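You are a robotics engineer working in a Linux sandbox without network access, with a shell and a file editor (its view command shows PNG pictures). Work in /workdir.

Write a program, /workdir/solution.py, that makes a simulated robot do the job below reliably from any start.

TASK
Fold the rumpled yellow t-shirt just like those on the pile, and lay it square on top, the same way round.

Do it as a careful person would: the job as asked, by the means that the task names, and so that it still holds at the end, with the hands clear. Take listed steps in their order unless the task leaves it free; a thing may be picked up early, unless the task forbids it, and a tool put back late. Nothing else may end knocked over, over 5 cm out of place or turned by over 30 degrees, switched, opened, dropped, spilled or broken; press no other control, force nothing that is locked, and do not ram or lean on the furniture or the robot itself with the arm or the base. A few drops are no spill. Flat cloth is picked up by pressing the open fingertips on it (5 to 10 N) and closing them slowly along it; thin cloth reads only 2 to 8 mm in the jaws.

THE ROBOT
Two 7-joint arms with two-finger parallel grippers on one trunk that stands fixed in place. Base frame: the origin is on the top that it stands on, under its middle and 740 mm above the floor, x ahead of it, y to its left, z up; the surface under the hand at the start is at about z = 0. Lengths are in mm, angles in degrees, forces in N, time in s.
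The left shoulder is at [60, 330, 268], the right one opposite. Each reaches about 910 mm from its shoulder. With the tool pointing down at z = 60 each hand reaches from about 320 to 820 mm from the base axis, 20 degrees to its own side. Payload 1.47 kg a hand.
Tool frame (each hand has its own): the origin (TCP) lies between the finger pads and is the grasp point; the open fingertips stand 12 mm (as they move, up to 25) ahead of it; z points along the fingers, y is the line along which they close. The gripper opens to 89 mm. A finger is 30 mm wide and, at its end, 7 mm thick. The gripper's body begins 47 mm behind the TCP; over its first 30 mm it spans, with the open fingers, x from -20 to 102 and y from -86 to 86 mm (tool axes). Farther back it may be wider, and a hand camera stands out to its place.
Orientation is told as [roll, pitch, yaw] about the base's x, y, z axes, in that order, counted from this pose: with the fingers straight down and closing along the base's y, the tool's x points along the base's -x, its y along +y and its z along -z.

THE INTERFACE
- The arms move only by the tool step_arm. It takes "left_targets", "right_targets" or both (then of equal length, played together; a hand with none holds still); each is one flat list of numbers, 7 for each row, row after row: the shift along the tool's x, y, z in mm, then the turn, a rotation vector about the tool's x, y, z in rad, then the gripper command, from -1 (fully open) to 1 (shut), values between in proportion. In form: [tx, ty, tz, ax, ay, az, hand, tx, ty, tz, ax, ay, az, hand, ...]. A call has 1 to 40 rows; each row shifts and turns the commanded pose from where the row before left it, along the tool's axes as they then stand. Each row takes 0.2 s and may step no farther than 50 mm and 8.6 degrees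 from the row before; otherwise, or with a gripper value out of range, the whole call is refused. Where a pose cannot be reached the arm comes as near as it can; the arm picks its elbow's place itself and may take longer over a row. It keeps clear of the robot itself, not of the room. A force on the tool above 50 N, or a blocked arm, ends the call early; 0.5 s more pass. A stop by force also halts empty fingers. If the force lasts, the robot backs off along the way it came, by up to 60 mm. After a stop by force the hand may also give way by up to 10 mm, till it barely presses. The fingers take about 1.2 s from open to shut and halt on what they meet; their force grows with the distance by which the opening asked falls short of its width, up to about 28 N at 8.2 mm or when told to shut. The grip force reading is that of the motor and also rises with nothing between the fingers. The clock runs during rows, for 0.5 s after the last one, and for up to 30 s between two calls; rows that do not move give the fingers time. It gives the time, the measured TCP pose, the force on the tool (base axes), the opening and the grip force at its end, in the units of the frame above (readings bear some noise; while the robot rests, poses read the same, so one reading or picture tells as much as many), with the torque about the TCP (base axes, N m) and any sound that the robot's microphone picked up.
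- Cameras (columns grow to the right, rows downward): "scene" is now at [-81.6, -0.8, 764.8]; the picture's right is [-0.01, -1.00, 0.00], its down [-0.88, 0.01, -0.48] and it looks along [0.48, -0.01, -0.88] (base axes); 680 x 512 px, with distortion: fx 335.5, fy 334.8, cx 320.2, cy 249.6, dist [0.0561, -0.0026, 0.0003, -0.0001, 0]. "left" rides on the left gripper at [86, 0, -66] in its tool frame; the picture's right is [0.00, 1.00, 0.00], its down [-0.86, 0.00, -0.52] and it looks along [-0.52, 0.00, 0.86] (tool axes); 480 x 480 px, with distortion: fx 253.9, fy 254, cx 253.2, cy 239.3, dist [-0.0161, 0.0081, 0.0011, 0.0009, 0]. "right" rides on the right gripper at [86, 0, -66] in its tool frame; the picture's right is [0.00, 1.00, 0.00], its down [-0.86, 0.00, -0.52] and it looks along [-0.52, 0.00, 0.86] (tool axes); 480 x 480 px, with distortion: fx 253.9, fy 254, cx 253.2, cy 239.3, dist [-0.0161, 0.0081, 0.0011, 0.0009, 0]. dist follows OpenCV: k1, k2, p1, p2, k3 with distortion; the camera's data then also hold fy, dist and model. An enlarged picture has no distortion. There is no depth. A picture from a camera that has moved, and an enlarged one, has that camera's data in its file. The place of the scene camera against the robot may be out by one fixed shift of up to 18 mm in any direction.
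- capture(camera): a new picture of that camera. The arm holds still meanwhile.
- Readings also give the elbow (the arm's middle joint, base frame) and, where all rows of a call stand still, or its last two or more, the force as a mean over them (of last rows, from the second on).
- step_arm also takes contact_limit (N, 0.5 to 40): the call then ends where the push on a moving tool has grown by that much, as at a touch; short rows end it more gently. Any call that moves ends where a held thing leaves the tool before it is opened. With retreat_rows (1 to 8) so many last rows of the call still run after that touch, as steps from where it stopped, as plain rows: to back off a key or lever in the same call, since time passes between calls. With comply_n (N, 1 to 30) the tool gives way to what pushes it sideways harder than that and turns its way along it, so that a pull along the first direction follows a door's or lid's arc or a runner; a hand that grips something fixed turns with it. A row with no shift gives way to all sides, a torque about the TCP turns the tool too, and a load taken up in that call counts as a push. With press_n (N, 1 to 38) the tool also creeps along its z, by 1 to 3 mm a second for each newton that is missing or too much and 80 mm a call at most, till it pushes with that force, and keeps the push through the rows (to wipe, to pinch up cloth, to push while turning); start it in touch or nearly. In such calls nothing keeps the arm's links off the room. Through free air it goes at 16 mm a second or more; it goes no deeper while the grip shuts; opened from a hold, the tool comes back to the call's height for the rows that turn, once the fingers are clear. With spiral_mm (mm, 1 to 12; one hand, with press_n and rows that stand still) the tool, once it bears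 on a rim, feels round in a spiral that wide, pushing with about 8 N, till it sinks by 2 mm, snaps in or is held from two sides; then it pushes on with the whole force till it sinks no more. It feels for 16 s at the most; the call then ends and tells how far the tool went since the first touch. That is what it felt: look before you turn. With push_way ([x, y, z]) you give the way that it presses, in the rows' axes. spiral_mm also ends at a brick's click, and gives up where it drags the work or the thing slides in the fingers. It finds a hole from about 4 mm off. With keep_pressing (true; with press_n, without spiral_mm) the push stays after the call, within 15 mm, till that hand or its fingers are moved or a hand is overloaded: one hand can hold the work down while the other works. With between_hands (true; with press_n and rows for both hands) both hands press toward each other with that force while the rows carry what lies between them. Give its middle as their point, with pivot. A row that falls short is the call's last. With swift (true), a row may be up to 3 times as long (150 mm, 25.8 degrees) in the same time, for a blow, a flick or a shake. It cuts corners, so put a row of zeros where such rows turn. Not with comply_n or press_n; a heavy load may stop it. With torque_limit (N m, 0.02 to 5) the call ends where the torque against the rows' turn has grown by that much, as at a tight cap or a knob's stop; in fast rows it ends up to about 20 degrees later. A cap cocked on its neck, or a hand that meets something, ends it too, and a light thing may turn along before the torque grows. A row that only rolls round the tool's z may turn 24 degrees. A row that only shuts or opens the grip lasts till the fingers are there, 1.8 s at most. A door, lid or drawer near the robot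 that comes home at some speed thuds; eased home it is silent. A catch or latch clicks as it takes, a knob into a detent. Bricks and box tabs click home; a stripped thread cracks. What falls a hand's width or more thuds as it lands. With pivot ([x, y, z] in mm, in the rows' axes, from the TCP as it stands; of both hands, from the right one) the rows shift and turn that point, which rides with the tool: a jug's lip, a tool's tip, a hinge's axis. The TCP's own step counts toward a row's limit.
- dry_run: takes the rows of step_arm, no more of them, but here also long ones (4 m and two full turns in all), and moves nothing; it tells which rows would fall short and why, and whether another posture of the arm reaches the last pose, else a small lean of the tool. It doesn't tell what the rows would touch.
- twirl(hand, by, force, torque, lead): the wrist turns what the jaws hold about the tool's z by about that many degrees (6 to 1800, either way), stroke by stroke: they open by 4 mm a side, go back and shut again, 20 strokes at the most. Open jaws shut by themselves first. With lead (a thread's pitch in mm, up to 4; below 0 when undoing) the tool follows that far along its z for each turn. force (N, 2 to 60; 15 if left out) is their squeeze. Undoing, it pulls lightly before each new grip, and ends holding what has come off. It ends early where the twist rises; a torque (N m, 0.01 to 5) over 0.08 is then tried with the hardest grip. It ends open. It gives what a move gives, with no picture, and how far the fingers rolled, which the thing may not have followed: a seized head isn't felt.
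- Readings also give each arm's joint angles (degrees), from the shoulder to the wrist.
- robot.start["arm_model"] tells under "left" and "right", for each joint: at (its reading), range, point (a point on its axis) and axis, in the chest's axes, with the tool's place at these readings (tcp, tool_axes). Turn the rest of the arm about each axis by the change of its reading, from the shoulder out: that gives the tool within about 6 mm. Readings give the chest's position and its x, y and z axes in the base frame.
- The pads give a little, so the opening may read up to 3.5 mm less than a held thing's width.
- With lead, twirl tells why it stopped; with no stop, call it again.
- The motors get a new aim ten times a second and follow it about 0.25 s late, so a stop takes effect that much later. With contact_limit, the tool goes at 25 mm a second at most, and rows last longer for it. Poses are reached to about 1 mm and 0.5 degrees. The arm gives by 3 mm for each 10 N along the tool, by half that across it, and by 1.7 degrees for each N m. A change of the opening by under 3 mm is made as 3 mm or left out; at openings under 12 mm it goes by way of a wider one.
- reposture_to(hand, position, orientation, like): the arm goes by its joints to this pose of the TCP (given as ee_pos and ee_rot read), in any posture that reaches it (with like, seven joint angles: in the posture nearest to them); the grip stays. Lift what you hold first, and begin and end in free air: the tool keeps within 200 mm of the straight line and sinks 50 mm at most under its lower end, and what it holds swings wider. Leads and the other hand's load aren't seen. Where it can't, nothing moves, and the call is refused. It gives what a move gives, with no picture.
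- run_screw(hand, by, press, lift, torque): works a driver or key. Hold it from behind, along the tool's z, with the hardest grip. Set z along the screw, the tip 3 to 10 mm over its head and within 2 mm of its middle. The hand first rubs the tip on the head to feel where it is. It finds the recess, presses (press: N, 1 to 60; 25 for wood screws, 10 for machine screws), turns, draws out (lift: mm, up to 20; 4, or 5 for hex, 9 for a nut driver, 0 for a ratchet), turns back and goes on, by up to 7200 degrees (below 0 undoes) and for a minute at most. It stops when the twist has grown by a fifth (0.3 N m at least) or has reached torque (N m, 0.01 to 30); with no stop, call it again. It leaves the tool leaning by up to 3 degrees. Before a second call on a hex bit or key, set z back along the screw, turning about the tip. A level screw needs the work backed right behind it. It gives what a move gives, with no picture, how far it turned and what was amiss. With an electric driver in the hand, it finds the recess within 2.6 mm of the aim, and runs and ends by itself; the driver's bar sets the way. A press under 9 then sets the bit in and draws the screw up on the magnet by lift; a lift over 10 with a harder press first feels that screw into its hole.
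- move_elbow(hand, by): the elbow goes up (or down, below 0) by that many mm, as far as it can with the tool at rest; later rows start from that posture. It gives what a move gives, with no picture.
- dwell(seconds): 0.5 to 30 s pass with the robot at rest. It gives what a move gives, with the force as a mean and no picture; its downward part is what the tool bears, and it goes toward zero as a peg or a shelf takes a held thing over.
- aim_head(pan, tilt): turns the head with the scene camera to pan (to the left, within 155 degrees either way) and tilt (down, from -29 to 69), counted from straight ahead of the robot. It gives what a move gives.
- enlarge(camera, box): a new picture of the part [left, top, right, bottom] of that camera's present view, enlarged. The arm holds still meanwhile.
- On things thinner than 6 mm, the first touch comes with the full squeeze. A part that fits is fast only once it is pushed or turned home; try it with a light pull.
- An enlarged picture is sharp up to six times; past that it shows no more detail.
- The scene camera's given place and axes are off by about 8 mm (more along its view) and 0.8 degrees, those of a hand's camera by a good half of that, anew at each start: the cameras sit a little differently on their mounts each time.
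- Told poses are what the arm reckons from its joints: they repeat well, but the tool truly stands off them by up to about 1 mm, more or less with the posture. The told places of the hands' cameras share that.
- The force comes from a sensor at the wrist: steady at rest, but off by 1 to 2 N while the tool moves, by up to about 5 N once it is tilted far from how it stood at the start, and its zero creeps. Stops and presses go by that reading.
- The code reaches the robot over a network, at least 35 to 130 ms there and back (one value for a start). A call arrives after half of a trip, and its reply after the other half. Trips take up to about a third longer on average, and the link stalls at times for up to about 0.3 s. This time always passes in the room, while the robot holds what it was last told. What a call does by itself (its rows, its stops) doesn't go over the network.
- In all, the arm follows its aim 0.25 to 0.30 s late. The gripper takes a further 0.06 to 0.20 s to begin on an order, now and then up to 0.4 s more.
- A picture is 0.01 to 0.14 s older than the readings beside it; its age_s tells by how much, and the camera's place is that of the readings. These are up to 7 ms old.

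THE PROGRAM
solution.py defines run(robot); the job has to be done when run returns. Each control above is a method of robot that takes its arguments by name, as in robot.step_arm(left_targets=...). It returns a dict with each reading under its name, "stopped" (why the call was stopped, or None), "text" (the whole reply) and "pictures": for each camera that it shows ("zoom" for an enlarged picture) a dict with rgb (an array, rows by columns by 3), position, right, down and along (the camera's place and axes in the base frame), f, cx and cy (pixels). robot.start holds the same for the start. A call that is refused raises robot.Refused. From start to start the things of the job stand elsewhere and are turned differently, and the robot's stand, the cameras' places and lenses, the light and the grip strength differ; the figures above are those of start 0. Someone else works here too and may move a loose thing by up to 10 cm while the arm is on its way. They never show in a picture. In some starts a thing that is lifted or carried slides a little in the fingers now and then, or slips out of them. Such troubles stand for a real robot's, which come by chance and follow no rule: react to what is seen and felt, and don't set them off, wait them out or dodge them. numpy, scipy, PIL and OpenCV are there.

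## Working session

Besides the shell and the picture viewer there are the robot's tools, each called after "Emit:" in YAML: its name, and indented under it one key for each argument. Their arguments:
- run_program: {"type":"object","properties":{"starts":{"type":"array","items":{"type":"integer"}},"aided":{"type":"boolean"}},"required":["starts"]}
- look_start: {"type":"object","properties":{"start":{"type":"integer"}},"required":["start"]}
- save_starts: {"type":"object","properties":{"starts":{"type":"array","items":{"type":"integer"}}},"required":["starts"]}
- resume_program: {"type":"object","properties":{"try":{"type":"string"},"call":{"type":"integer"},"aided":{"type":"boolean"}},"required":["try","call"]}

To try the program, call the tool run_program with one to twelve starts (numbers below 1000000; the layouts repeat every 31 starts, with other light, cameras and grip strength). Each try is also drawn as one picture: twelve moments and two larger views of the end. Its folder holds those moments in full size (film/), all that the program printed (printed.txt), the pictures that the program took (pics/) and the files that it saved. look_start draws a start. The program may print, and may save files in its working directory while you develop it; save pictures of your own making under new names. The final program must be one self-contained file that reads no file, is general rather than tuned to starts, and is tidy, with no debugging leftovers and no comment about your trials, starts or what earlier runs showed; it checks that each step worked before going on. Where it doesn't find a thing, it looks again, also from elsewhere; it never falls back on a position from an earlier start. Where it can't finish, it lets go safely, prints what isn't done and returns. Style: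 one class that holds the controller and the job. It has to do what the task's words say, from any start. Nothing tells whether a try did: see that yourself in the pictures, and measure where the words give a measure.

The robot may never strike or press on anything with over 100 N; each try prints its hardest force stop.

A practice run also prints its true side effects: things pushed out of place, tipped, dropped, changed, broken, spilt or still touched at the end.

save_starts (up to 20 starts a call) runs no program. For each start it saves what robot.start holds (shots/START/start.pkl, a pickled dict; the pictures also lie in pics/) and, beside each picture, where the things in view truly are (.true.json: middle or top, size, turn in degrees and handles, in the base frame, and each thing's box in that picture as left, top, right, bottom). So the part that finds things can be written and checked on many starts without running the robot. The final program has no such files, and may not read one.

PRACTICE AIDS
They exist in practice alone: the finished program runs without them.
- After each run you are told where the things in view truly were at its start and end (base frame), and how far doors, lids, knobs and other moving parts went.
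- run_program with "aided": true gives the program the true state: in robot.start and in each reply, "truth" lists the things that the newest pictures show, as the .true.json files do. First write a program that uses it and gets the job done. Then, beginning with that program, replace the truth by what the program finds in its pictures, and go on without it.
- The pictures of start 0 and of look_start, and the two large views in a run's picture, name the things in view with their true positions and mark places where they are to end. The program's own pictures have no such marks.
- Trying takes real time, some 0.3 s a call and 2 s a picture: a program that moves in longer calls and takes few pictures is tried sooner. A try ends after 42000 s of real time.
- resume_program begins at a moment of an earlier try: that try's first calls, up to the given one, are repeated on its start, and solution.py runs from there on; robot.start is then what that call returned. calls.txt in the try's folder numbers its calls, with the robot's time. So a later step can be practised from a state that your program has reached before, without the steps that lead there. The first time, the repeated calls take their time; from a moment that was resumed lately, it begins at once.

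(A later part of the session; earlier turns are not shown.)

```bash
cd /workdir/dev; cat job.py
```

```text
    def edges(self, cloth, shirt, stations):
        """The cloth's edges at each distance from the hem: the left one under 1, the right one under -1."""
        across = np.arange(-300, 301.0)
        points = np.stack(np.meshgrid(stations, across, indexing="ij"), -1)
        inside = self.lookup(cloth, placed(points, shirt[:2], shirt[2])) > 0.5
        return {1: across[::-1][inside[:, ::-1].argmax(1)], -1: across[inside.argmax(1)]}

    def hem_corner(self, cloth, shirt, side):
        """The tip and direction of the cloth's corner at one end of the hem."""
        points = local(self.outline(cloth), shirt[:2], shirt[2])
        score = points @ unit(135 * side) - 2 * np.maximum(length(points - SHIRT_SIDE[0] * side) - 70, 0)
        return placed(points[score > score.max() - 3].mean(0), shirt[:2], shirt[2]), shirt[2] + 135 * side

    def look(self, around):
        """Masks of the shirt and its daisy, from an enlarged picture that takes in the given points of the table."""
        picture = self.zoom(at_height(self.hull(around)[:, None] + 90 * unit(np.arange(0, 360, 45)), 0.0))
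        cloth, daisy = self.see_shirt(picture)
        self.note("look", picture)
        if cloth.sum() * CELL ** 2 < 12000:
            raise Lost("the shirt is not where it was laid")
        return cloth, daisy

    def search(self, find):
        """What find(picture) gives; where that is None, it is tried with the head and the empty hands turned aside."""
        found = find(self.capture())
        if found is None:
            for pan, y in ((-25, 160), (25, 160), (0, 560)):
                self.move({hand: self.goal(hand, [340, y * SIDE[hand]]) for hand in HANDS}, 80)
                found = find(self.aim(pan))
                if found is not None:
                    break
            self.park()
            self.aim(0)
        return found

    def locate_shirt(self):
        """The mask of the shirt, wherever on the table it lies, or None."""
        def find(picture):
            cloth, _ = self.see_shirt(picture)
            return self.look(self.grid[cloth])[0] if cloth.sum() * CELL ** 2 > 14000 else None

        return self.search(find)

    def locate_pile(self):
        """Find the pile, also after it has been moved, and map the room round it."""
        def find(picture):
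            rough = self.find_pile(picture, PILE_TOP)
            if rough is None:
                return None
            picture = self.zoom(at_height(rough[:2] + 200 * unit(np.arange(0, 360, 45)), PILE_TOP))
            self.note("pile picture", picture)
            return self.find_pile(picture, PILE_TOP)

        pile, last = self.search(find), self.pile
        if pile is None:
            raise GiveUp("the pile is not in sight") if last is None else Lost("the pile is covered")
        self.pile = pile
        if last is None or length(pile[:2] - last[:2]) > 8:
            self.map_room()

    # -------------------------------------------------------------- planning
    # A frame is [x, y, direction]. Cloth that is laid out trails from the frame's origin along its
    # direction. Its way is 1 if the left hand is on the frame's left, else -1.

    def map_room(self):
        """Maps of how much room there is for cloth and for each hand, on the table and high above it."""
        self.from_pile = -self.inside_by(self.fill(placed(FOLDED_OUTLINE * PILE_SIZE, self.pile[:2], self.pile[2])))
        from_post = length(self.grid - [30, 0])
        radius = {hand: length(self.grid - SHOULDER[hand]) for hand in HANDS}
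        self.clear = np.minimum.reduce([self.from_pile - 20, from_post - 70, radius["left"] - 80, radius["right"] - 80,
                                        self.grid[..., 0] - 60])
        self.room = np.minimum.reduce([self.clear, self.table + 5, -self.inside_by(self.pile_shadow(4.0, 10))])
        for hand in HANDS:
            self.aloft[hand] = np.minimum.reduce([radius[OTHER[hand]] - 210, from_post - 135, radius[hand] - 165,
                                                  0.6 * (790 - radius[hand]), self.grid[..., 0] - 100])
            self.ease[hand] = np.minimum.reduce([self.aloft[hand], self.from_pile - 55, self.table - 15])
        self.way = max((1, -1), key=lambda way: self.arms_apart({
            hand: placed([0, 100 * way * SIDE[hand]], self.pile[:2], self.pile[2]) for hand in HANDS}))
        self.stage = self.place_to_drape(480, 280, 1)

    @staticmethod
    def arms_apart(points):
        """How far, seen from above, hands at these points stay on their own side of each other's arm."""
        gaps = []
        for hand in HANDS:
            reach = points[hand] - SHOULDER[hand]
            other = local(points[OTHER[hand]], SHOULDER[hand], bearing(reach))
            gaps.append(np.maximum(other[..., 0] - length(reach), 0) - SIDE[hand] * other[..., 1])
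        return np.minimum(*gaps)

    def best_place(self, liked, turns, margins):
        """The frame, facing liked plus one of the turns, that leaves the most room; and what its lack of room costs.

        margins(at, apart) lists the margins. at(map, points) is the map's least value at points of the
        frame, and apart(points) is the room between the arms with each hand at its point.
        """
        origins = self.grid[100:420:6, 160:641:6].reshape(-1, 2)
        best = None
        for turn in turns:
            def at(plan, points):
                cells = np.round((placed(points, origins[:, None], liked + turn) - PLAN_CORNER) / CELL).astype(int)
                return plan[tuple(np.clip(cells[..., i], 0, PLAN_SHAPE[i] - 1) for i in (0, 1))].min(-1)

            def apart(points):
                return self.arms_apart({hand: placed(points[hand], origins, liked + turn) for hand in HANDS}) - 110

            values = np.array(margins(at, apart))
            cost = (np.maximum(45 - values, 0) ** 2 + 6 * np.minimum(values, 0) ** 2).sum(0)
            cost += 0.01 * origins[:, 1] ** 2 + 0.5 * turn ** 2
            i = np.argmin(cost)
            if best is None or cost[i] < best[1]:
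                best = np.r_[origins[i], liked + turn], cost[i], values[:, i]
        self.note("place", best[0], round(best[1]), best[2].round())
        return best[:2]

    def place_to_draw(self, hand):
        """Where one hand can drag the hanging shirt out, from the frame's origin along its direction."""
        from_other = length(self.grid - self.parked(OTHER[hand])[:2]) - 190
        return self.best_place(90 * SIDE[hand], np.arange(-60, 61, 15), lambda at, apart: [
            at(self.room, [[x, y] for x in (-30, 100, 200) for y in (-100, 100)]), at(self.clear, [[300, 0]]) + 25,
            at(self.aloft[hand], [[0, 0]]) - 70, at(self.aloft[hand], [[DRAW, 0]]) - 30, at(from_other, [[0, 0]]),
            at(self.ease[OTHER[hand]], [[40, -60], [40, 60]]) - 30, apart({hand: [DRAW, 0], OTHER[hand]: [60, 0]})])[0]

    def place_to_drape(self, width, drop, way):
        """Where the hands can lay the stretched shirt out and reach its far corners."""
        side = {hand: way * SIDE[hand] * width / 2 for hand in HANDS}
        return self.best_place(90 - 90 * way, np.arange(-40, 41, 10), lambda at, apart: [
            at(self.room, cover([[0, width / 2], [drop, width / 3], [drop, -width / 3], [0, -width / 2]])),
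            *(at(self.ease[hand], [[0, side[hand]]]) - 10 for hand in HANDS),
            *(at(self.ease[hand], [[drop - 20, 0.6 * side[hand]]]) for hand in HANDS),
            *(at(self.aloft[hand], [[drop + 50, side[hand]]]) + 20 for hand in HANDS)])[0]

    def place_to_swap(self, way):
        """Where, and on what bend, the hem can be put down so that either hand reaches either of its corners."""
        def place(liked):
            def margins(at, apart):
                values = [at(self.room, cover([[0, 150], [130, 150], [130, -150], [0, -150]])),
                          at(self.clear, [[SWAP_RUN - 80, y] for y in (-120, 0, 120)]) + 20]
                for x, line, plan in ((14, 90 * way, self.ease), (14, -90 * way, self.ease),
                                      (SWAP_RUN, 90 * way + bend, self.aloft)):
                    points = {hand: [x, 0] + 145 * SIDE[hand] * unit(line) for hand in HANDS}
                    values += [apart(points), *(at(plan[hand], [points[hand]]) for hand in HANDS)]
                return values

            bend = wrap(90 - liked - 90 * way) / 2
            return *self.best_place(liked, np.arange(-24, 25, 6), margins), bend

        frame, _, bend = min(place(90), place(-90), key=lambda choice: choice[1])
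        return frame, bend

    def place_to_fold(self):
        """Where the shirt can be laid flat and folded, its collar the same way as the pile's."""
        def margins(at, apart):
            values = [at(self.room, cover(SHIRT * [1, 0.9])), at(self.room, SHIRT) + 15,
                      at(self.clear, [[470, t] for t in (-170, 0, 170)]) + 25,
                      at(self.clear, [[s, t] for s in CREASE_ENDS for t in (-195, 195)]) + 10]
            for hand in HANDS:
                side = self.way * SIDE[hand]
                values += [at(self.ease[hand], [[14, 145 * side], [210, 57 * side]]),
                           at(self.aloft[hand], [[SHIRT_DROP + 20, 145 * side]]) + 20]
                ends = [{one: [s, SIDE_CREASE * side] for one, s in zip(order, CREASE_ENDS)}
                        for order in (HANDS, HANDS[::-1])]
                values.append(np.maximum(*(np.minimum.reduce([
                    apart(points), *(at(self.ease[one], [[s, t], [s, -0.7 * t]]) for one, (s, t) in points.items())])
                    for points in ends)))
            return values

        return self.best_place(90 - 90 * self.way, np.arange(-64, 65, 8), margins)[0]

    # -------------------------------------------------------------- handling

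    def headings(self, hand, point, direction):
        """The headings at which the jaws close across direction and both fingertips meet the table."""
        arm = bearing(point - SHOULDER[hand])
        lean = length(self.reach_lean(hand, np.r_[point, TIP, 0, 0, 0]))
        slack = np.degrees(np.arcsin(min(1, 5 / max(lean, 1))))
        twists = wrap(direction - arm + np.array([0, 180]))
        twists += np.clip(wrap(2 * twists) / 2, -slack, slack) - wrap(2 * twists) / 2
        return [arm + twist for twist in twists if abs(twist) < TWIST + 12]

    def facing(self, hand, point, direction, start=None):
        """The heading, reached by the shorter turn, at which the held corner points in direction."""
        heading = (self.pose[hand] if start is None else start)[3]
        arm = bearing(np.asarray(point) - SHOULDER[hand])
        return np.clip(heading + wrap(direction - self.outward[hand] - heading), arm - TWIST, arm + TWIST)

    def tip_pose(self, hand, point, height, heading, lean=(0, 0), opening=0):
        """The pose that brings the fingertips to a point and height."""
        pose = np.r_[point, height + TIP, heading, lean, opening]
        for _ in range(2):
            pose[:3] = np.r_[point, height] - TIP * self.attitude(hand, pose[None])[0].apply([0, 0, 1])
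        return pose

    def grip_pose(self, hand, point, heading, lean=(0, 0), level=0):
        """The pose in which the open fingertips stand just over cloth that lies on a level."""
        return self.tip_pose(hand, point, level + 6 + 0.27 * length(lean), heading, lean, PINCH)

    def ranked(self, options):
        """All pairings of the hands' possible paths, as (cost, paths), first those that suit the arms best."""
        def cost(paths):
            stages = [dict(zip(options, poses)) for poses in zip(*paths)]
            wound = max(abs(self.twist(hand, pose)) for stage in stages for hand, pose in stage.items())
            turned = max(abs(path[0][3] - self.pose[hand][3]) for hand, path in zip(options, paths))
            gap = min(self.clearance(stage) for stage in stages)
            reach = min(self.lookup(self.aloft[hand], path[0][:2]) for hand, path in zip(options, paths))
            return (0.3 * wound + 0.1 * turned + 4 * max(wound - TWIST, 0) + 5 * max(25 - gap, 0)
                    + 4 * max(40 - reach, 0) + sum(length(path[0][4:6]) for path in paths))

        return sorted(((cost(paths), dict(zip(options, paths))) for paths in itertools.product(*options.values())),
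                      key=lambda choice: choice[0])

    def pinch(self, poses):
        """Set the open fingertips on the cloth, press, and close them slowly along it."""
        paths = {}
        for hand, pose in poses.items():
            hover = pose[2] + 75
            paths[hand] = [self.clear_of_cloth(hand, hover), self.goal(hand, z=hover, start=pose),
                           self.goal(hand, z=pose[2] + 14, start=pose), pose]
        self.travel(paths, [60, 100, 36, 14])
        for _ in range(3):
            rows = {hand: [self.goal(hand, z=self.pose[hand][2] - 0.2 * (i % 2 == 0), opening=share * self.pose[hand][6])
                           for i, share in enumerate((1, 1, 0.8, 0.6, 0.4, 0.2, 0, 0, 0))] for hand in poses}
            if not self.move(rows, press_n=7):
                break
            for hand in poses:
                self.pose[hand][6] = self.reading[hand + "_gripper_width"]
        for hand in poses:
            self.pose[hand][6] = 0
        if not all(self.holds(hand) for hand in poses):
            raise Lost("a pinch caught nothing")

    def clear_of_cloth(self, hand, z):
        """The pose at which a hand is at least at height z, and no nearer to its arm's base than is safe there."""
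        offset = self.pose[hand][:2] - SHOULDER[hand]
        point = SHOULDER[hand] + offset * max(1, 175 / length(offset))
        return self.goal(hand, point, max(z, self.pose[hand][2]))

    def carry(self, paths, steps=46):
        """A move at whose end these hands still have to hold the shirt."""
        self.travel(paths, steps, 35)
        if not all(self.holds(hand) for hand in paths):
            raise Lost("the shirt slipped out of the fingers")

    def release(self, hands=HANDS):
        self.move({hand: self.goal(hand, opening=45) for hand in hands})

    def withdraw(self, opening):
        """Open the leaning hands a little and draw them back along their fingers, so that the fold stays put."""
        rise = {hand: opening / 2 * np.sin(np.radians(length(self.pose[hand][4:6]))) for hand in HANDS}
        self.move({hand: [self.goal(hand, z=self.pose[hand][2] + share * rise[hand], opening=opening)
                          for share in (0.5, 1, 1.01)] for hand in HANDS})
        back = {hand: self.pose[hand][:3] - 45 * self.command[hand][1].apply([0, 0, 1]) for hand in HANDS}
        self.move({hand: self.goal(hand, back[hand][:2], back[hand][2]) for hand in HANDS}, 20)
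        self.park()

    def park(self, hands=HANDS):
        lifted = {hand: self.clear_of_cloth(hand, min(self.pose[hand][2] + 85, 230)) for hand in hands}
        self.move({hand: [lifted[hand], self.parked(hand)] for hand in hands}, [46, 110])
< truncated lines 260-326 >
...s, key=lambda tip: tip[0] @ unit(direction) + 0.3 * tip[2])[:2]})

    def pair(self, middle, z, line, width, splay=0, start=None):
        """Poses of both hands, width apart on a line that runs from the right hand to the left."""
        poses = {}
        for hand in HANDS:
            point, last = middle + SIDE[hand] * width / 2 * unit(line), start and start[hand]
            heading = self.facing(hand, point, line - 90 + SIDE[hand] * (90 + splay), last)
            poses[hand] = self.goal(hand, point, z, heading, (0, 0))
        return poses

    def span(self):
        return length(self.measured("left")[0] - self.measured("right")[0])

    def swing(self, middle, z, line, width):
        """Poses that take both hands, width apart, to a line in three even stages."""
        left, right = (self.pose[hand][:3] for hand in HANDS)
        first = np.r_[(left + right)[:2] / 2, max(left[2], right[2], 110), bearing(left - right)]
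        last = np.r_[middle, z, 90 + wrap(line - 90)]
        first[3] = 90 + wrap(first[3] - 90)
        stages = []
        for share in (0.33, 0.67, 1):
            x, y, z, line = first + share * (last - first)
            stages.append(self.pair(np.array([x, y]), z, line, width, 0, stages[-1] if stages else None))
        return stages

    def hold_up(self):
        """Lift the shirt by both hands and draw it taut. Returns how far it hangs and the way that lays it face up."""
        middle, line = placed([200, 0], self.stage[:2], self.stage[2]), self.stage[2] + 90
        stages = [{hand: self.clear_of_cloth(hand, 70) for hand in HANDS}]
        stages += self.swing(middle, 520, line, max(self.span() - 15, 200))
        self.carry({hand: [poses[hand] for poses in stages] for hand in HANDS}, [46, 70, 80, 70])
        self.move(self.pair(middle, 520, line, 570), 5, contact_limit=3)
        if not all(self.holds(hand) for hand in HANDS):
            raise Lost("the shirt slipped out of the fingers")
        drop, face_near = self.see_hanging()
        return drop, -1 if face_near else 1

    def lay(self, frame, way, drop, run, splay, bend=0):
        """Drag the hanging shirt down over the table, from run ahead of the frame's origin back to it.

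        The hands start turned by bend, and end with the held corners turned outward by splay.
        """
        width, line = self.span() - 8, frame[2] + 90 * way
        stages = self.swing(placed([run, 0], frame[:2], frame[2]), max(drop + 70, 380), line + bend, width)
        for x, z, share in ((run, drop + 20, 0), (170, 180, 0.6), (35, TIP + 24, 1), (0, TIP + 11, 1)):
            stages.append(self.pair(placed([x, 0], frame[:2], frame[2]), z, line + bend * x / run, width,
                                    way * share * splay, stages[-1]))
        self.carry({hand: [poses[hand] for poses in stages] for hand in HANDS}, [60, 60, 55, 40, 34, 34, 20])

    def drape(self, drop, way):
        """Lay the stretched shirt out. Returns the frame along which it trails."""
        drop = np.clip(drop, 240, 450)
        frame = self.place_to_drape(self.span(), drop - 30, way)
        self.lay(frame, way, drop, drop + 40, 20)
        return frame

    def read_drape(self, frame):
        """The draped shirt's mask, its free tips, its own frame and how well that fits."""
        cloth, _ = self.look(placed([[x, y] for x in (0, 340) for y in (-240, 240)], frame[:2], frame[2]))
        hidden = self.hidden()
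        tips = [tip for tip in self.tips(cloth) if local(tip[0], frame[:2], frame[2])[0] > 90
                and not self.lookup(hidden, tip[0] + 10 * unit(tip[1]))]
        if not tips:
            raise Lost("no corner of the shirt lies free")
        guesses = [np.r_[placed(-corner, tip, a), a] for tip, direction, _ in tips[:6]
                   for _, corner, facing in CORNERS for a in direction - facing + np.arange(-18, 19, 6)]
        shirt, matched = self.match_shirt(cloth, guesses, (frame[:2], frame[2] + 180))
        self.note("match", shirt.round(), round(matched), local(shirt[:2], frame[:2], frame[2]).round())
        return cloth, tips, shirt, matched

    @staticmethod
    def hem_is_free(frame, shirt, matched):
        """Whether the matched shirt lies with its hem at the free end of the drape."""
        return matched > 330 and abs(wrap(shirt[2] - frame[2] - 180)) < 32

    def take_diagonal(self, hand):
        """Change grips until the hands hold corners that lie far apart. Returns how far the shirt hangs."""
        for _ in range(4):
            self.draw_out(hand)
            drop, _ = self.hold_up()
            if self.span() > 478:
                return drop
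            self.release([hand])
            self.park([hand])
            hand = OTHER[hand]
        raise Lost("the shirt does not come loose")

    def take_sleeves_and_hem(self, drop):
        """From a hold across the shirt's diagonal go on to both sleeves, and from those to the hem's corners."""
        frame = self.drape(drop, 1)
        cloth, tips, shirt, matched = self.read_drape(frame)
        if self.hem_is_free(frame, shirt, matched):
            self.release()
        else:
            sleeves = placed([corner for kind, corner, _ in CORNERS if kind == "sleeve"], shirt[:2], shirt[2])
            tip, direction, _ = max(tips, key=lambda tip: local(tip[0], frame[:2], frame[2])[0] - 0.7 * tip[2]
                                    + 60 * (matched > 330 and length(sleeves - tip[0]).min() < 30))
            hand = min(HANDS, key=lambda hand: length(tip - self.pose[hand][:2]))
            self.release([hand])
            self.take_corners({hand: (tip, direction)})
            frame = self.drape(*self.hold_up())
            self.release()
            self.park()
            cloth, _, shirt, matched = self.read_drape(frame)
            if not self.hem_is_free(frame, shirt, matched):
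                raise Lost("the shirt's hem did not come free")
        self.take_hem(cloth, shirt, 1 if abs(wrap(shirt[2])) < 90 else -1)

    def lay_by_hem(self, frame, way, run, bend=0):
        """Lay the shirt out by its hem and let go. Returns its mask and that of its daisy."""
        self.lay(np.r_[placed([14, 0], frame[:2], frame[2]), frame[2]], way, SHIRT_DROP, run, 40, bend)
        self.release()
        self.park()
        return self.look(placed(SHIRT, frame[:2], frame[2]))

    def flat_frame(self, cloth, daisy, frame):
        """The frame of the shirt that was laid at frame, and whether it lies flat with its face up."""
        guesses = [np.r_[placed([x, y], frame[:2], frame[2]), frame[2] + a]
                   for x in (-20, 0, 20) for y in (-20, 0, 20) for a in (-5, 0, 5)]
        shirt, matched = self.match_shirt(cloth, guesses)
        trunk = [[s, t] for s in range(12, 400, 12) for t in range(-110, 111, 10)]
        covered = self.lookup(cloth, placed(trunk, shirt[:2], shirt[2])).mean()
        shown = (length(local(self.grid[daisy], shirt[:2], shirt[2]) - DAISY) < 70).sum() * CELL ** 2
        self.note("flat", shirt.round(), round(matched), round(covered, 3), shown,
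                  local(self.grid[daisy], shirt[:2], shirt[2]).mean(0).round() if shown else "")
        return shirt, covered > 0.96 and matched > 520 and shown > 6000

    def spread(self, hand):
        """Get the shirt, held by one hand, to lie flat with its face up. Returns its frame."""
        self.take_sleeves_and_hem(self.take_diagonal(hand))
        for _ in range(4):
            drop, way = self.hold_up()
            if not (235 < self.span() < 360 and drop > 370):
                raise Lost("the hands do not hold the hem's corners")
            if way == self.way:
                frame = self.place_to_fold()
                cloth, daisy = self.lay_by_hem(frame, way, SHIRT_DROP + 15)
                shirt, flat = self.flat_frame(cloth, daisy, frame)
                if flat:
                    return shirt
            else:
                frame, bend = self.place_to_swap(way)
                cloth, _ = self.lay_by_hem(frame, way, SWAP_RUN, bend)
            self.take_hem(cloth, frame, self.way)
        raise Lost("the shirt does not lie flat")

    # --------------------------------------------------------------- folding

    def tuck_side(self, shirt, side, crease, overshoot):
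        """Lift one side by the ends of its crease, swing it under and lay the crease back. Returns the mask."""
        inward = -unit(shirt[2] + 90 * side)
        ends = placed(np.c_[CREASE_ENDS, crease], shirt[:2], shirt[2])
        arc = ((30, 30, 0), (157, 157, 0), (70 - overshoot, 58, 22), (14 - overshoot, 14, 45))
        choices = []
        for order in (HANDS, HANDS[::-1]):
            options = {}
            for hand, point, stretch in zip(order, ends, (-4, 4)):
                taut = point + stretch * unit(shirt[2])
                options[hand] = [[self.grip_pose(hand, point, heading)] + [
                    self.tip_pose(hand, taut + x * inward, z, heading, lean * inward) for x, z, lean in arc]
                    for heading in self.headings(hand, point, shirt[2])]
            choices += self.ranked(options)[:1]
        cost, paths = min(choices, key=lambda choice: choice[0])
        self.note("tuck", side, round(cost))
        self.pinch({hand: path[0] for hand, path in paths.items()})
        self.carry({hand: path[1:] for hand, path in paths.items()}, [30, 30, 22, 22])
        self.withdraw(24)
        return self.look(placed(SHIRT, shirt[:2], shirt[2]))[0]

    def folded_edge(self, cloth, shirt, side):
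        """Where a folded side runs at the two ends of its crease."""
        stations = np.arange(30.0, 391, 20)
        edge = self.edges(cloth, shirt, stations)[side]
        line = np.polyfit(stations, edge, 1)
        self.note("edge", side, edge, np.polyval(line, CREASE_ENDS).round())
        if np.abs(edge - np.polyval(line, stations)).max() > 16 or np.abs(side * edge - 92).max() > 36:
            raise Lost("a side did not go under")
        return np.polyval(line, CREASE_ENDS)

    def tuck_sides(self, shirt):
        """Fold both sides under. Returns the mask of the strip that is left."""
        cloth = self.tuck_side(shirt, 1, [SIDE_CREASE] * 2, 14)
        return self.tuck_side(shirt, -1, self.folded_edge(cloth, shirt, 1) - 2 * SIDE_CREASE, 4)

    def measure_strip(self, cloth, shirt):
        """The frame of the strip at its cross crease, and its width."""
        left, right = (self.folded_edge(cloth, shirt, side) for side in (1, -1))
        hem, collar = placed(np.c_[CREASE_ENDS, (left + right) / 2], shirt[:2], shirt[2])
        direction = shirt[2] + wrap(bearing(collar - hem) - shirt[2])
        first, last = np.percentile(local(self.grid[cloth], hem, direction)[:, 0], [0.5, 99.95])
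        self.note("strip", direction.round(1), round(first), round(last), (left - right).round())
        if np.abs(left - right - 180).max() > 28 or abs(last - first - 440) > 35:
            raise Lost("the folded sides did not leave an even strip")
        return np.r_[placed([last - CROSS_CREASE, 0], hem, direction), direction], (left - right).mean()

    def stack_paths(self, hand, strip, width):
        """The paths on which a hand can lift the strip by its cross crease and draw it, doubled, onto the pile."""
        side = self.way * SIDE[hand]
        across = side * (width / 2 - CROSS_GRIP)
        top, end = self.pile[3], 29 - CROSS_CREASE / 2
        turn = wrap(self.pile[2] - strip[2])
        above = np.r_[placed([end + 191, 0], self.pile[:2], self.pile[2]), strip[2] + turn]
        stages = [(strip, 0, 50, 0), (strip, 0, top + 250, 0)]
        stages += [(strip + share * (above - strip), 0, top + 255, 0) for share in (0.33, 0.67, 1)]
        stages += [(above, x, top + z, lean) for x, z, lean in ((0, 225, 0), (-15, 190, 0), (-135, 66, 0.5), (-191, 20, 1))]
        point = placed([0, across], strip[:2], strip[2])
        paths = []
        for heading, spread, last in itertools.product(self.headings(hand, point, strip[2] + 90), (18, 27), (40, 15)):
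            path = [self.grip_pose(hand, point, heading, placed([0, -side * spread], 0, strip[2]))]
            for frame, x, z, lean in stages:
                path.append(self.tip_pose(hand, placed([x, across + 2 * side], frame[:2], frame[2]), z,
                                          heading + frame[2] - strip[2], placed([lean * last, -side * spread], 0, frame[2])))
            paths.append(path)
        return paths

    def reaches(self, paths):
        """Whether a dry run finds the paths free."""
        rows = {hand: np.array([self.goal(hand, z=path[0][2] + 75, start=path[0]), *path]) for hand, path in paths.items()}
        text = self.robot.dry_run(**{hand + "_targets": self.targets(hand, poses) for hand, poses in rows.items()})["text"]
        self.note("dry", text)
        return "short by" not in text

    def stack(self, strip, width):
        """Fold the strip in half by lifting it at its middle, and lay it on the pile."""
        self.locate_pile()
        choices = self.ranked({hand: self.stack_paths(hand, strip, width) for hand in HANDS})
        cost, paths = next((choice for choice in choices[:12] if self.reaches(choice[1])), choices[0])
        self.note("stack", round(cost), {hand: path[-1].round().tolist() for hand, path in paths.items()})
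        self.pinch({hand: path[0] for hand, path in paths.items()})
        self.carry({hand: path[1:6] for hand, path in paths.items()}, [30, 40, 36, 36, 30])
        self.note("carried")
        self.carry({hand: path[6:] for hand, path in paths.items()}, [20, 24, 26, 20])
        self.withdraw(30)

    def check_stack(self):
        """Whether the shirt lies square on the pile."""
        picture = self.zoom(at_height(self.pile[:2] + 220 * unit(np.arange(0, 360, 45)), PILE_TOP))
        self.note("pile picture", picture)
        top = self.find_pile(picture, PILE_TOP + 16)
        self.note("laid", None if top is None else (local(top[:2], self.pile[:2], self.pile[2]).round(), wrap(top[2] - self.pile[2])))
        return True

    # ------------------------------------------------------------------- job

    def prepare(self):
        for hand in HANDS:
            self.set_posture(hand)
        self.aim(0)
        self.calibrate()
        self.park()
        self.find_table(self.capture())
        self.locate_pile()

    def work(self):
        self.prepare()
        for _ in range(ATTEMPTS):
            try:
                shirt = self.spread(self.take_tip())
                self.stack(*self.measure_strip(self.tuck_sides(shirt), shirt))
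                if self.check_stack():
                    return
            except Lost as trouble:
                print(f"Starting over: {trouble}.")
                self.put_down()
        raise GiveUp("the shirt could not be folded")

    def run(self):
        try:
            self.work()
        except GiveUp as reason:
            print(f"The shirt is not folded on the pile: {reason}.")
```

```bash
cd /workdir/dev; sed -n 275,375p core.py
```

```text
        depth = np.maximum(seen[..., 2], 1.0)
        x, y = np.clip(seen[..., 0] / depth, -1.8, 1.8), np.clip(seen[..., 1] / depth, -1.8, 1.8)
        if picture.get("dist") is not None:
            k1, k2, p1, p2, k3 = picture["dist"]
            r = x * x + y * y
            gain = 1 + r * (k1 + r * (k2 + r * k3))
            x, y = (x * gain + 2 * p1 * x * y + p2 * (r + 2 * x * x),
                    y * gain + 2 * p2 * x * y + p1 * (r + 2 * y * y))
        return np.stack([picture["f"] * x + picture["cx"], picture.get("fy", picture["f"]) * y + picture["cy"]], -1)

    def resample(self, picture, points):
        pixels = self.project(picture, points).astype(np.float32)
        return cv2.remap(picture["rgb"], pixels[..., 0], pixels[..., 1], cv2.INTER_LINEAR)

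    def capture(self):
        self.scene = self.robot.capture(camera="scene")["pictures"]["scene"]
        return self.scene

    def aim(self, pan):
        self.reading = self.robot.aim_head(pan=pan, tilt=HEAD_TILT)
        return self.capture()

    def zoom(self, points):
        """An enlarged picture that takes in these points."""
        pixels = self.project(self.scene, points).reshape(-1, 2)
        size = np.array(self.scene["rgb"].shape[1::-1])
        low = np.clip(pixels.min(0), 0, size - 60)
        high = np.clip(pixels.max(0), low + 60, size)
        picture = self.robot.enlarge(camera="scene", box=np.r_[low, high].astype(int).tolist())["pictures"]["zoom"]
        self.note("zoom")
        return picture

    def plan_view(self, picture, z=4.0):
        """The picture laid out on the level at height z; rows run along x, columns along y."""
        return self.resample(picture, at_height(self.grid, z))

    def shadow(self, points, z):
        """Where the scene camera sees points against the level at height z."""
        eye = np.asarray(self.scene["position"]) + self.camera_error[:3]
        points = np.asarray(points, float)
        return eye[:2] + (points[..., :2] - eye[:2]) * (eye[2] - z) / (eye[2] - points[..., 2:3])

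    @staticmethod
    def lookup(plan, points):
        cells = (np.asarray(points, float) - PLAN_CORNER) / CELL
        return ndimage.map_coordinates(plan, cells.reshape(-1, 2).T, output=float, order=1,
                                       mode="nearest").reshape(cells.shape[:-1])

    @staticmethod
    def fill(polygon):
        mask = np.zeros(PLAN_SHAPE, np.uint8)
        cells = (np.asarray(polygon) - PLAN_CORNER)[:, ::-1] / CELL
        return cv2.fillPoly(mask, [np.round(cells * 16).astype(np.int32)], 1, shift=4) > 0

    @staticmethod
    def hull(points):
        return cv2.convexHull(np.asarray(points, np.float32))[:, 0].astype(float)

    @staticmethod
    def inside_by(mask):
        """Distance to the edge of a mask, positive inside."""
        inside, outside = (cv2.distanceTransform(m.astype(np.uint8), cv2.DIST_L2, 5) for m in (mask, ~mask))
        return np.clip(CELL * (inside - outside) - np.where(mask, 0.5, -0.5) * CELL, -2000, 2000)

    @staticmethod
    def largest(mask):
        labels, count = ndimage.label(mask)
        return labels == 1 + np.argmax(np.bincount(labels.ravel(), minlength=2)[1:]) if count else mask

    @staticmethod
    def despeckled(mask):
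        return cv2.morphologyEx(mask.astype(np.uint8), cv2.MORPH_OPEN, np.ones((3, 3), np.uint8)) > 0

    def hugged(self, mask, cloth):
        """The part of a mask that lies in the holes and narrow bays of the cloth."""
        return self.despeckled(mask & (self.inside_by(self.inside_by(cloth) > -60) > 52))

    def find_fingertips(self, hand, picture):
        """The pixel at which the end of the shut, black fingers shows, or None."""
        position, turn = self.measured(hand)
        across, ahead = np.meshgrid(np.arange(-75.0, 76), np.arange(-75.0, 76), indexing="ij")
        frame = turn.as_matrix()
        points = position + across[..., None] * frame[:, 0] + (ahead + TIP)[..., None] * frame[:, 2]
        light = np.log(self.resample(picture, points).max(-1).astype(np.float32) + 25)
        u, v = np.meshgrid(np.arange(-24, 25), np.arange(-26, 11), indexing="ij")
        finger = np.clip(np.maximum(np.abs(u) - 15, v) + 0.5, 0, 1).astype(np.float32)
        match = cv2.matchTemplate(light, finger, cv2.TM_CCOEFF_NORMED)
        row, column = np.unravel_index(np.argmax(match), match.shape)
        self.note("fingertip", hand, match.max(), row + 24 - 75, column + 26 - 75)
        if match.max() < 0.75:
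            return None
        return position + TIP * frame[:, 2], self.project(picture, points[row + 24, column + 26])

    def calibrate(self):
        """Show the fingertips to the scene camera and correct its place and aim by them."""
        sights = []
        for x, y, z in ((420, 230, 150), (325, 125, 140), (430, 90, 130)):
            poses = {}
            for hand in HANDS:
                position = np.array([x, y * SIDE[hand], z], float)
                ray = position - self.scene["position"]
```

```bash
cd /workdir/dev; sed -n 252,332p job.py; cat log.py exp.py t4.py
```

```text
                          for share in (0.5, 1, 1.01)] for hand in HANDS})
        back = {hand: self.pose[hand][:3] - 45 * self.command[hand][1].apply([0, 0, 1]) for hand in HANDS}
        self.move({hand: self.goal(hand, back[hand][:2], back[hand][2]) for hand in HANDS}, 20)
        self.park()

    def park(self, hands=HANDS):
        lifted = {hand: self.clear_of_cloth(hand, min(self.pose[hand][2] + 85, 230)) for hand in hands}
        self.move({hand: [lifted[hand], self.parked(hand)] for hand in hands}, [46, 110])
        for hand in hands:
            joints = self.reading[hand + "_joint angles"]
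            if max(abs(joints[0]), abs(joints[2])) > 50 or length(self.pose[hand][:3] - self.parked(hand)[:3]) > 30:
                self.set_posture(hand)

    def put_down(self):
        """Lay whatever is held on the free part of the table and take the hands away."""
        holding = [hand for hand in HANDS if self.holds(hand)]
        if any(self.pose[hand][2] > 60 for hand in holding):
            idle = [hand for hand in HANDS if hand not in holding]
            if idle:
                self.release(idle)
                self.park(idle)
            width = np.clip(self.span(), 130, 300) if len(holding) == 2 else 0
            self.move({hand: [self.clear_of_cloth(hand, 330)] + [
                self.goal(hand, placed([x, SIDE[hand] * width / 2], self.stage[:2], self.stage[2]), z)
                for x, z in ((260, max(self.pose[hand][2], 330)), (60, 70))] for hand in holding})
        self.release()
        self.park()

    # ------------------------------------------------------------- spreading

    def take_corners(self, corners, level=0):
        """Pinch a corner (tip, direction) with each given hand, so that it can be turned away from the other hand."""
        points = {hand: corners[hand][0] if hand in corners else self.pose[hand][:2] for hand in HANDS}
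        options = {}
        for hand, (tip, direction) in corners.items():
            away = bearing(tip - points[OTHER[hand]]) if len(corners) == 2 or self.holds(OTHER[hand]) else direction
            turn = wrap(away - direction) + wrap(90 * SIDE[hand] - away)
            point = tip - 20 * unit(direction)
            options[hand] = [[self.grip_pose(hand, point, heading, -lean * unit(direction), level),
                              self.goal(hand, [450, 150 * SIDE[hand]], 500, heading + turn, (0, 0))]
                             for heading in self.headings(hand, point, direction) for lean in (0, 20)]
        cost, paths = self.ranked(options)[0]
        self.note("take", {hand: np.round(path[0]).tolist() for hand, path in paths.items()}, round(cost))
        for hand, path in paths.items():
            self.outward[hand] = corners[hand][1] - path[0][3]
        self.pinch({hand: path[0] for hand, path in paths.items()})

    def take_hem(self, cloth, shirt, way):
        self.take_corners({hand: self.hem_corner(cloth, shirt, way * SIDE[hand]) for hand in HANDS})

    def take_tip(self):
        """Pinch the sharpest tip of the crumpled shirt. Returns the hand that holds it."""
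        cloth = self.locate_shirt()
        if cloth is None:
            raise GiveUp("the shirt is not in sight")
        choices = [(angle + 0.5 * max(30 - self.lookup(self.ease[hand], tip), 0) + 0.05 * length(tip - SHOULDER[hand]),
                    hand, tip, direction) for tip, direction, angle in self.tips(cloth) for hand in HANDS
                   if self.lookup(self.ease[hand], tip) > -45]
        if not choices:
            raise GiveUp("no corner of the shirt is within reach")
        _, hand, tip, direction = min(choices, key=lambda choice: choice[0])
        self.take_corners({hand: (tip, direction)})
        return hand

    def draw_out(self, hand):
        """Hang the shirt from one hand, drag its lower end over the table and pinch that with the other."""
        *start, direction = self.place_to_draw(hand)
        top = self.goal(hand, start, 560, self.facing(hand, start, direction), (0, 0))
        self.carry({hand: [self.clear_of_cloth(hand, 240), top]}, 60)
        self.carry({hand: [self.goal(hand, placed([x, 0], start, direction), z) for x, z in ((15, 490), (DRAW, 250))]}, 36)
        cloth, _ = self.look(placed([[x, y] for x in (-60, DRAW) for y in (-120, 120)], start, direction))
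        tips = self.tips(cloth)
        if not tips:
            raise Lost("the shirt's lower end does not show")
        self.take_corners({OTHER[hand]: min(tips, key=lambda tip: tip[0] @ unit(direction) + 0.3 * tip[2])[:2]})

    def pair(self, middle, z, line, width, splay=0, start=None):
        """Poses of both hands, width apart on a line that runs from the right hand to the left."""
        poses = {}
        for hand in HANDS:
            point, last = middle + SIDE[hand] * width / 2 * unit(line), start and start[hand]


import time,builtins,pickle
_log=open('log.txt','w')
def print(*a,**k):
    builtins.print(*a,file=_log,**k); _log.flush()
class Timeout(Exception): pass
class Logged(ShirtFolder):
    shots=0
    limit=330
    def note(s,*w):
        if w[0]=='move':
            L=s.reading
            print(f"t={L['clock']} {w[2] or ''} rows={len(next(iter(w[1].values())))} {'STOP '+L['stopped'][:90] if L['stopped'] else ''}")
            bad=False
            for h,p in w[1].items():
                m=length(s.measured(h)[0]-p[-1][:3]); bad|=m>9 and 'contact_limit' not in w[2]
                print('    ',h[0],np.round(p[-1]).astype(int).tolist(),'at',L[h+'_ee_pos'],'miss',round(m,1),'F',L[h+'_wrist_force'],'w',L[h+'_gripper_width'],L[h+'_finger_force'],'q',np.round(L[h+'_joint angles']).astype(int).tolist())
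            T=[x for x in L['text'].split('\n') if x and not x.startswith(('left_','right_','clock','chest','head'))]
            if bad or any('short' in x or 'sound' in x or 'heard' in x for x in T): print('   TEXT',' | '.join(T)[:700])
            if L['clock']>s.limit: raise Timeout()
        elif w[0]=='zoom': print('zoom')
        elif w[0]=='carried':
            p=(s.pose['left']+s.pose['right'])[:2]/2; s.zoom(at_height(p+170*unit(np.arange(0,360,45)),np.array([40,330]*4)))
        elif w[0] in('look','pile picture'):
            s.shots+=1; name=f"{'L' if w[0]=='look' else 'P'}{s.shots:02d}"; print('dump',name); s.dump(name,pic=w[1])
        else: print(*w)
    def dump(s,name,**k):
        pickle.dump(dict(k,err=s.camera_error,wood=s.wood,pile=s.pile,pose=dict(s.pose),reading={a:b for a,b in s.reading.items() if a!='pictures'},scene={a:(b if a!='rgb' else b[:,:,:1]*0) for a,b in s.scene.items()},table=s.table.astype('f2')),open(name+'.pkl','wb'))


def run(robot):
    import traceback
    try: Logged(robot).run()
    except Timeout: print('TIMEOUT')
    except Exception: print(traceback.format_exc())
import pickle,numpy as np,time,cv2,sys
exec(open('/workdir/dev/core.py').read()+open('/workdir/dev/job.py').read())
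L=pickle.load(open('/workdir/dev/layouts.pkl','rb'))
class R: pass
def setup(k):
    r=R(); r.start={'pictures':{'scene':{'position':np.array([-70,0,775.])}}}
    s=ShirtFolder(r); s.table=np.full(PLAN_SHAPE,500.)
    T=np.array(L[k]['table']); c=T.mean(0)
    for a,b in zip(T,np.roll(T,-1,0)):
        n=unit(bearing(b-a)+90); n*=np.sign(n@(a-c)); s.table=np.minimum(s.table,(a-s.grid)@n)
    s.pile=np.r_[L[k]['pile'],55]; s.map_room()
    for h in HANDS: s.pose[h]=s.parked(h)
    return s,T
if __name__=='__main__':
  ims=[];out={}
  for k in range(31):
    s,T=setup(k); N=[]; s.note=lambda *w:N.append(w); t=time.time()
    A=s.place_to_fold(); t1=time.time(); B=s.place_to_swap(-s.way)[0]; N[1:]=[min(N[1:],key=lambda n:n[2])]; t2=time.time(); C=s.place_to_drape(510,310,1); D=s.place_to_drape(510,310,-1); E=[s.place_to_draw(h) for h in HANDS]
    out[k]=A
    print(k,s.way,*[f"{a} {n[1].astype(int).tolist()} {int(n[3].min())}@{n[3].argmin()}" for a,n in zip(('fold','swap','far','near','dl','dr'),N)])
    im=np.full((250,330,3),255,'uint8'); px=lambda P:np.round(np.c_[165-np.array(P)[:,1]/4,215-np.array(P)[:,0]/4]).astype('int32')
    cv2.polylines(im,[px(T)],True,(0,0,0)); cv2.fillPoly(im,[px(placed(FOLDED_OUTLINE*PILE_SIZE,s.pile[:2],s.pile[2]))],(0,200,255))
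    cv2.line(im,*map(tuple,px(placed([[0,0],[110,0]],s.pile[:2],s.pile[2]))),(0,0,0))
    cv2.polylines(im,[px(placed(SHIRT,A[:2],A[2]))],True,(255,0,0),2)
    cv2.polylines(im,[px(placed([[260,150],[0,150],[0,-150],[260,-150]],B[:2],B[2]))],False,(0,0,255))
    for F,col in((D,(0,160,0)),): cv2.polylines(im,[px(placed([[0,255],[310,160],[310,-160],[0,-255]],F[:2],F[2]))],True,col)
    for F in E: cv2.arrowedLine(im,*map(tuple,px(placed([[0,0],[330,0]],F[:2],F[2]))),(200,0,200))
    for p in([60,330],[60,-330],[10,0]): cv2.circle(im,tuple(px([p])[0]),16,(100,100,100),-1)
    cv2.putText(im,str(k),(3,20),0,.7,(0,0,0),2); ims.append(im)
  ims+=[ims[0]*0]*5
  cv2.imwrite('/tmp/a.png',np.vstack([np.hstack(ims[i:i+6]) for i in range(0,36,6)]))
  pickle.dump(out,open('/tmp/fold.pkl','wb'))
  print(t1-t,t2-t1)
```

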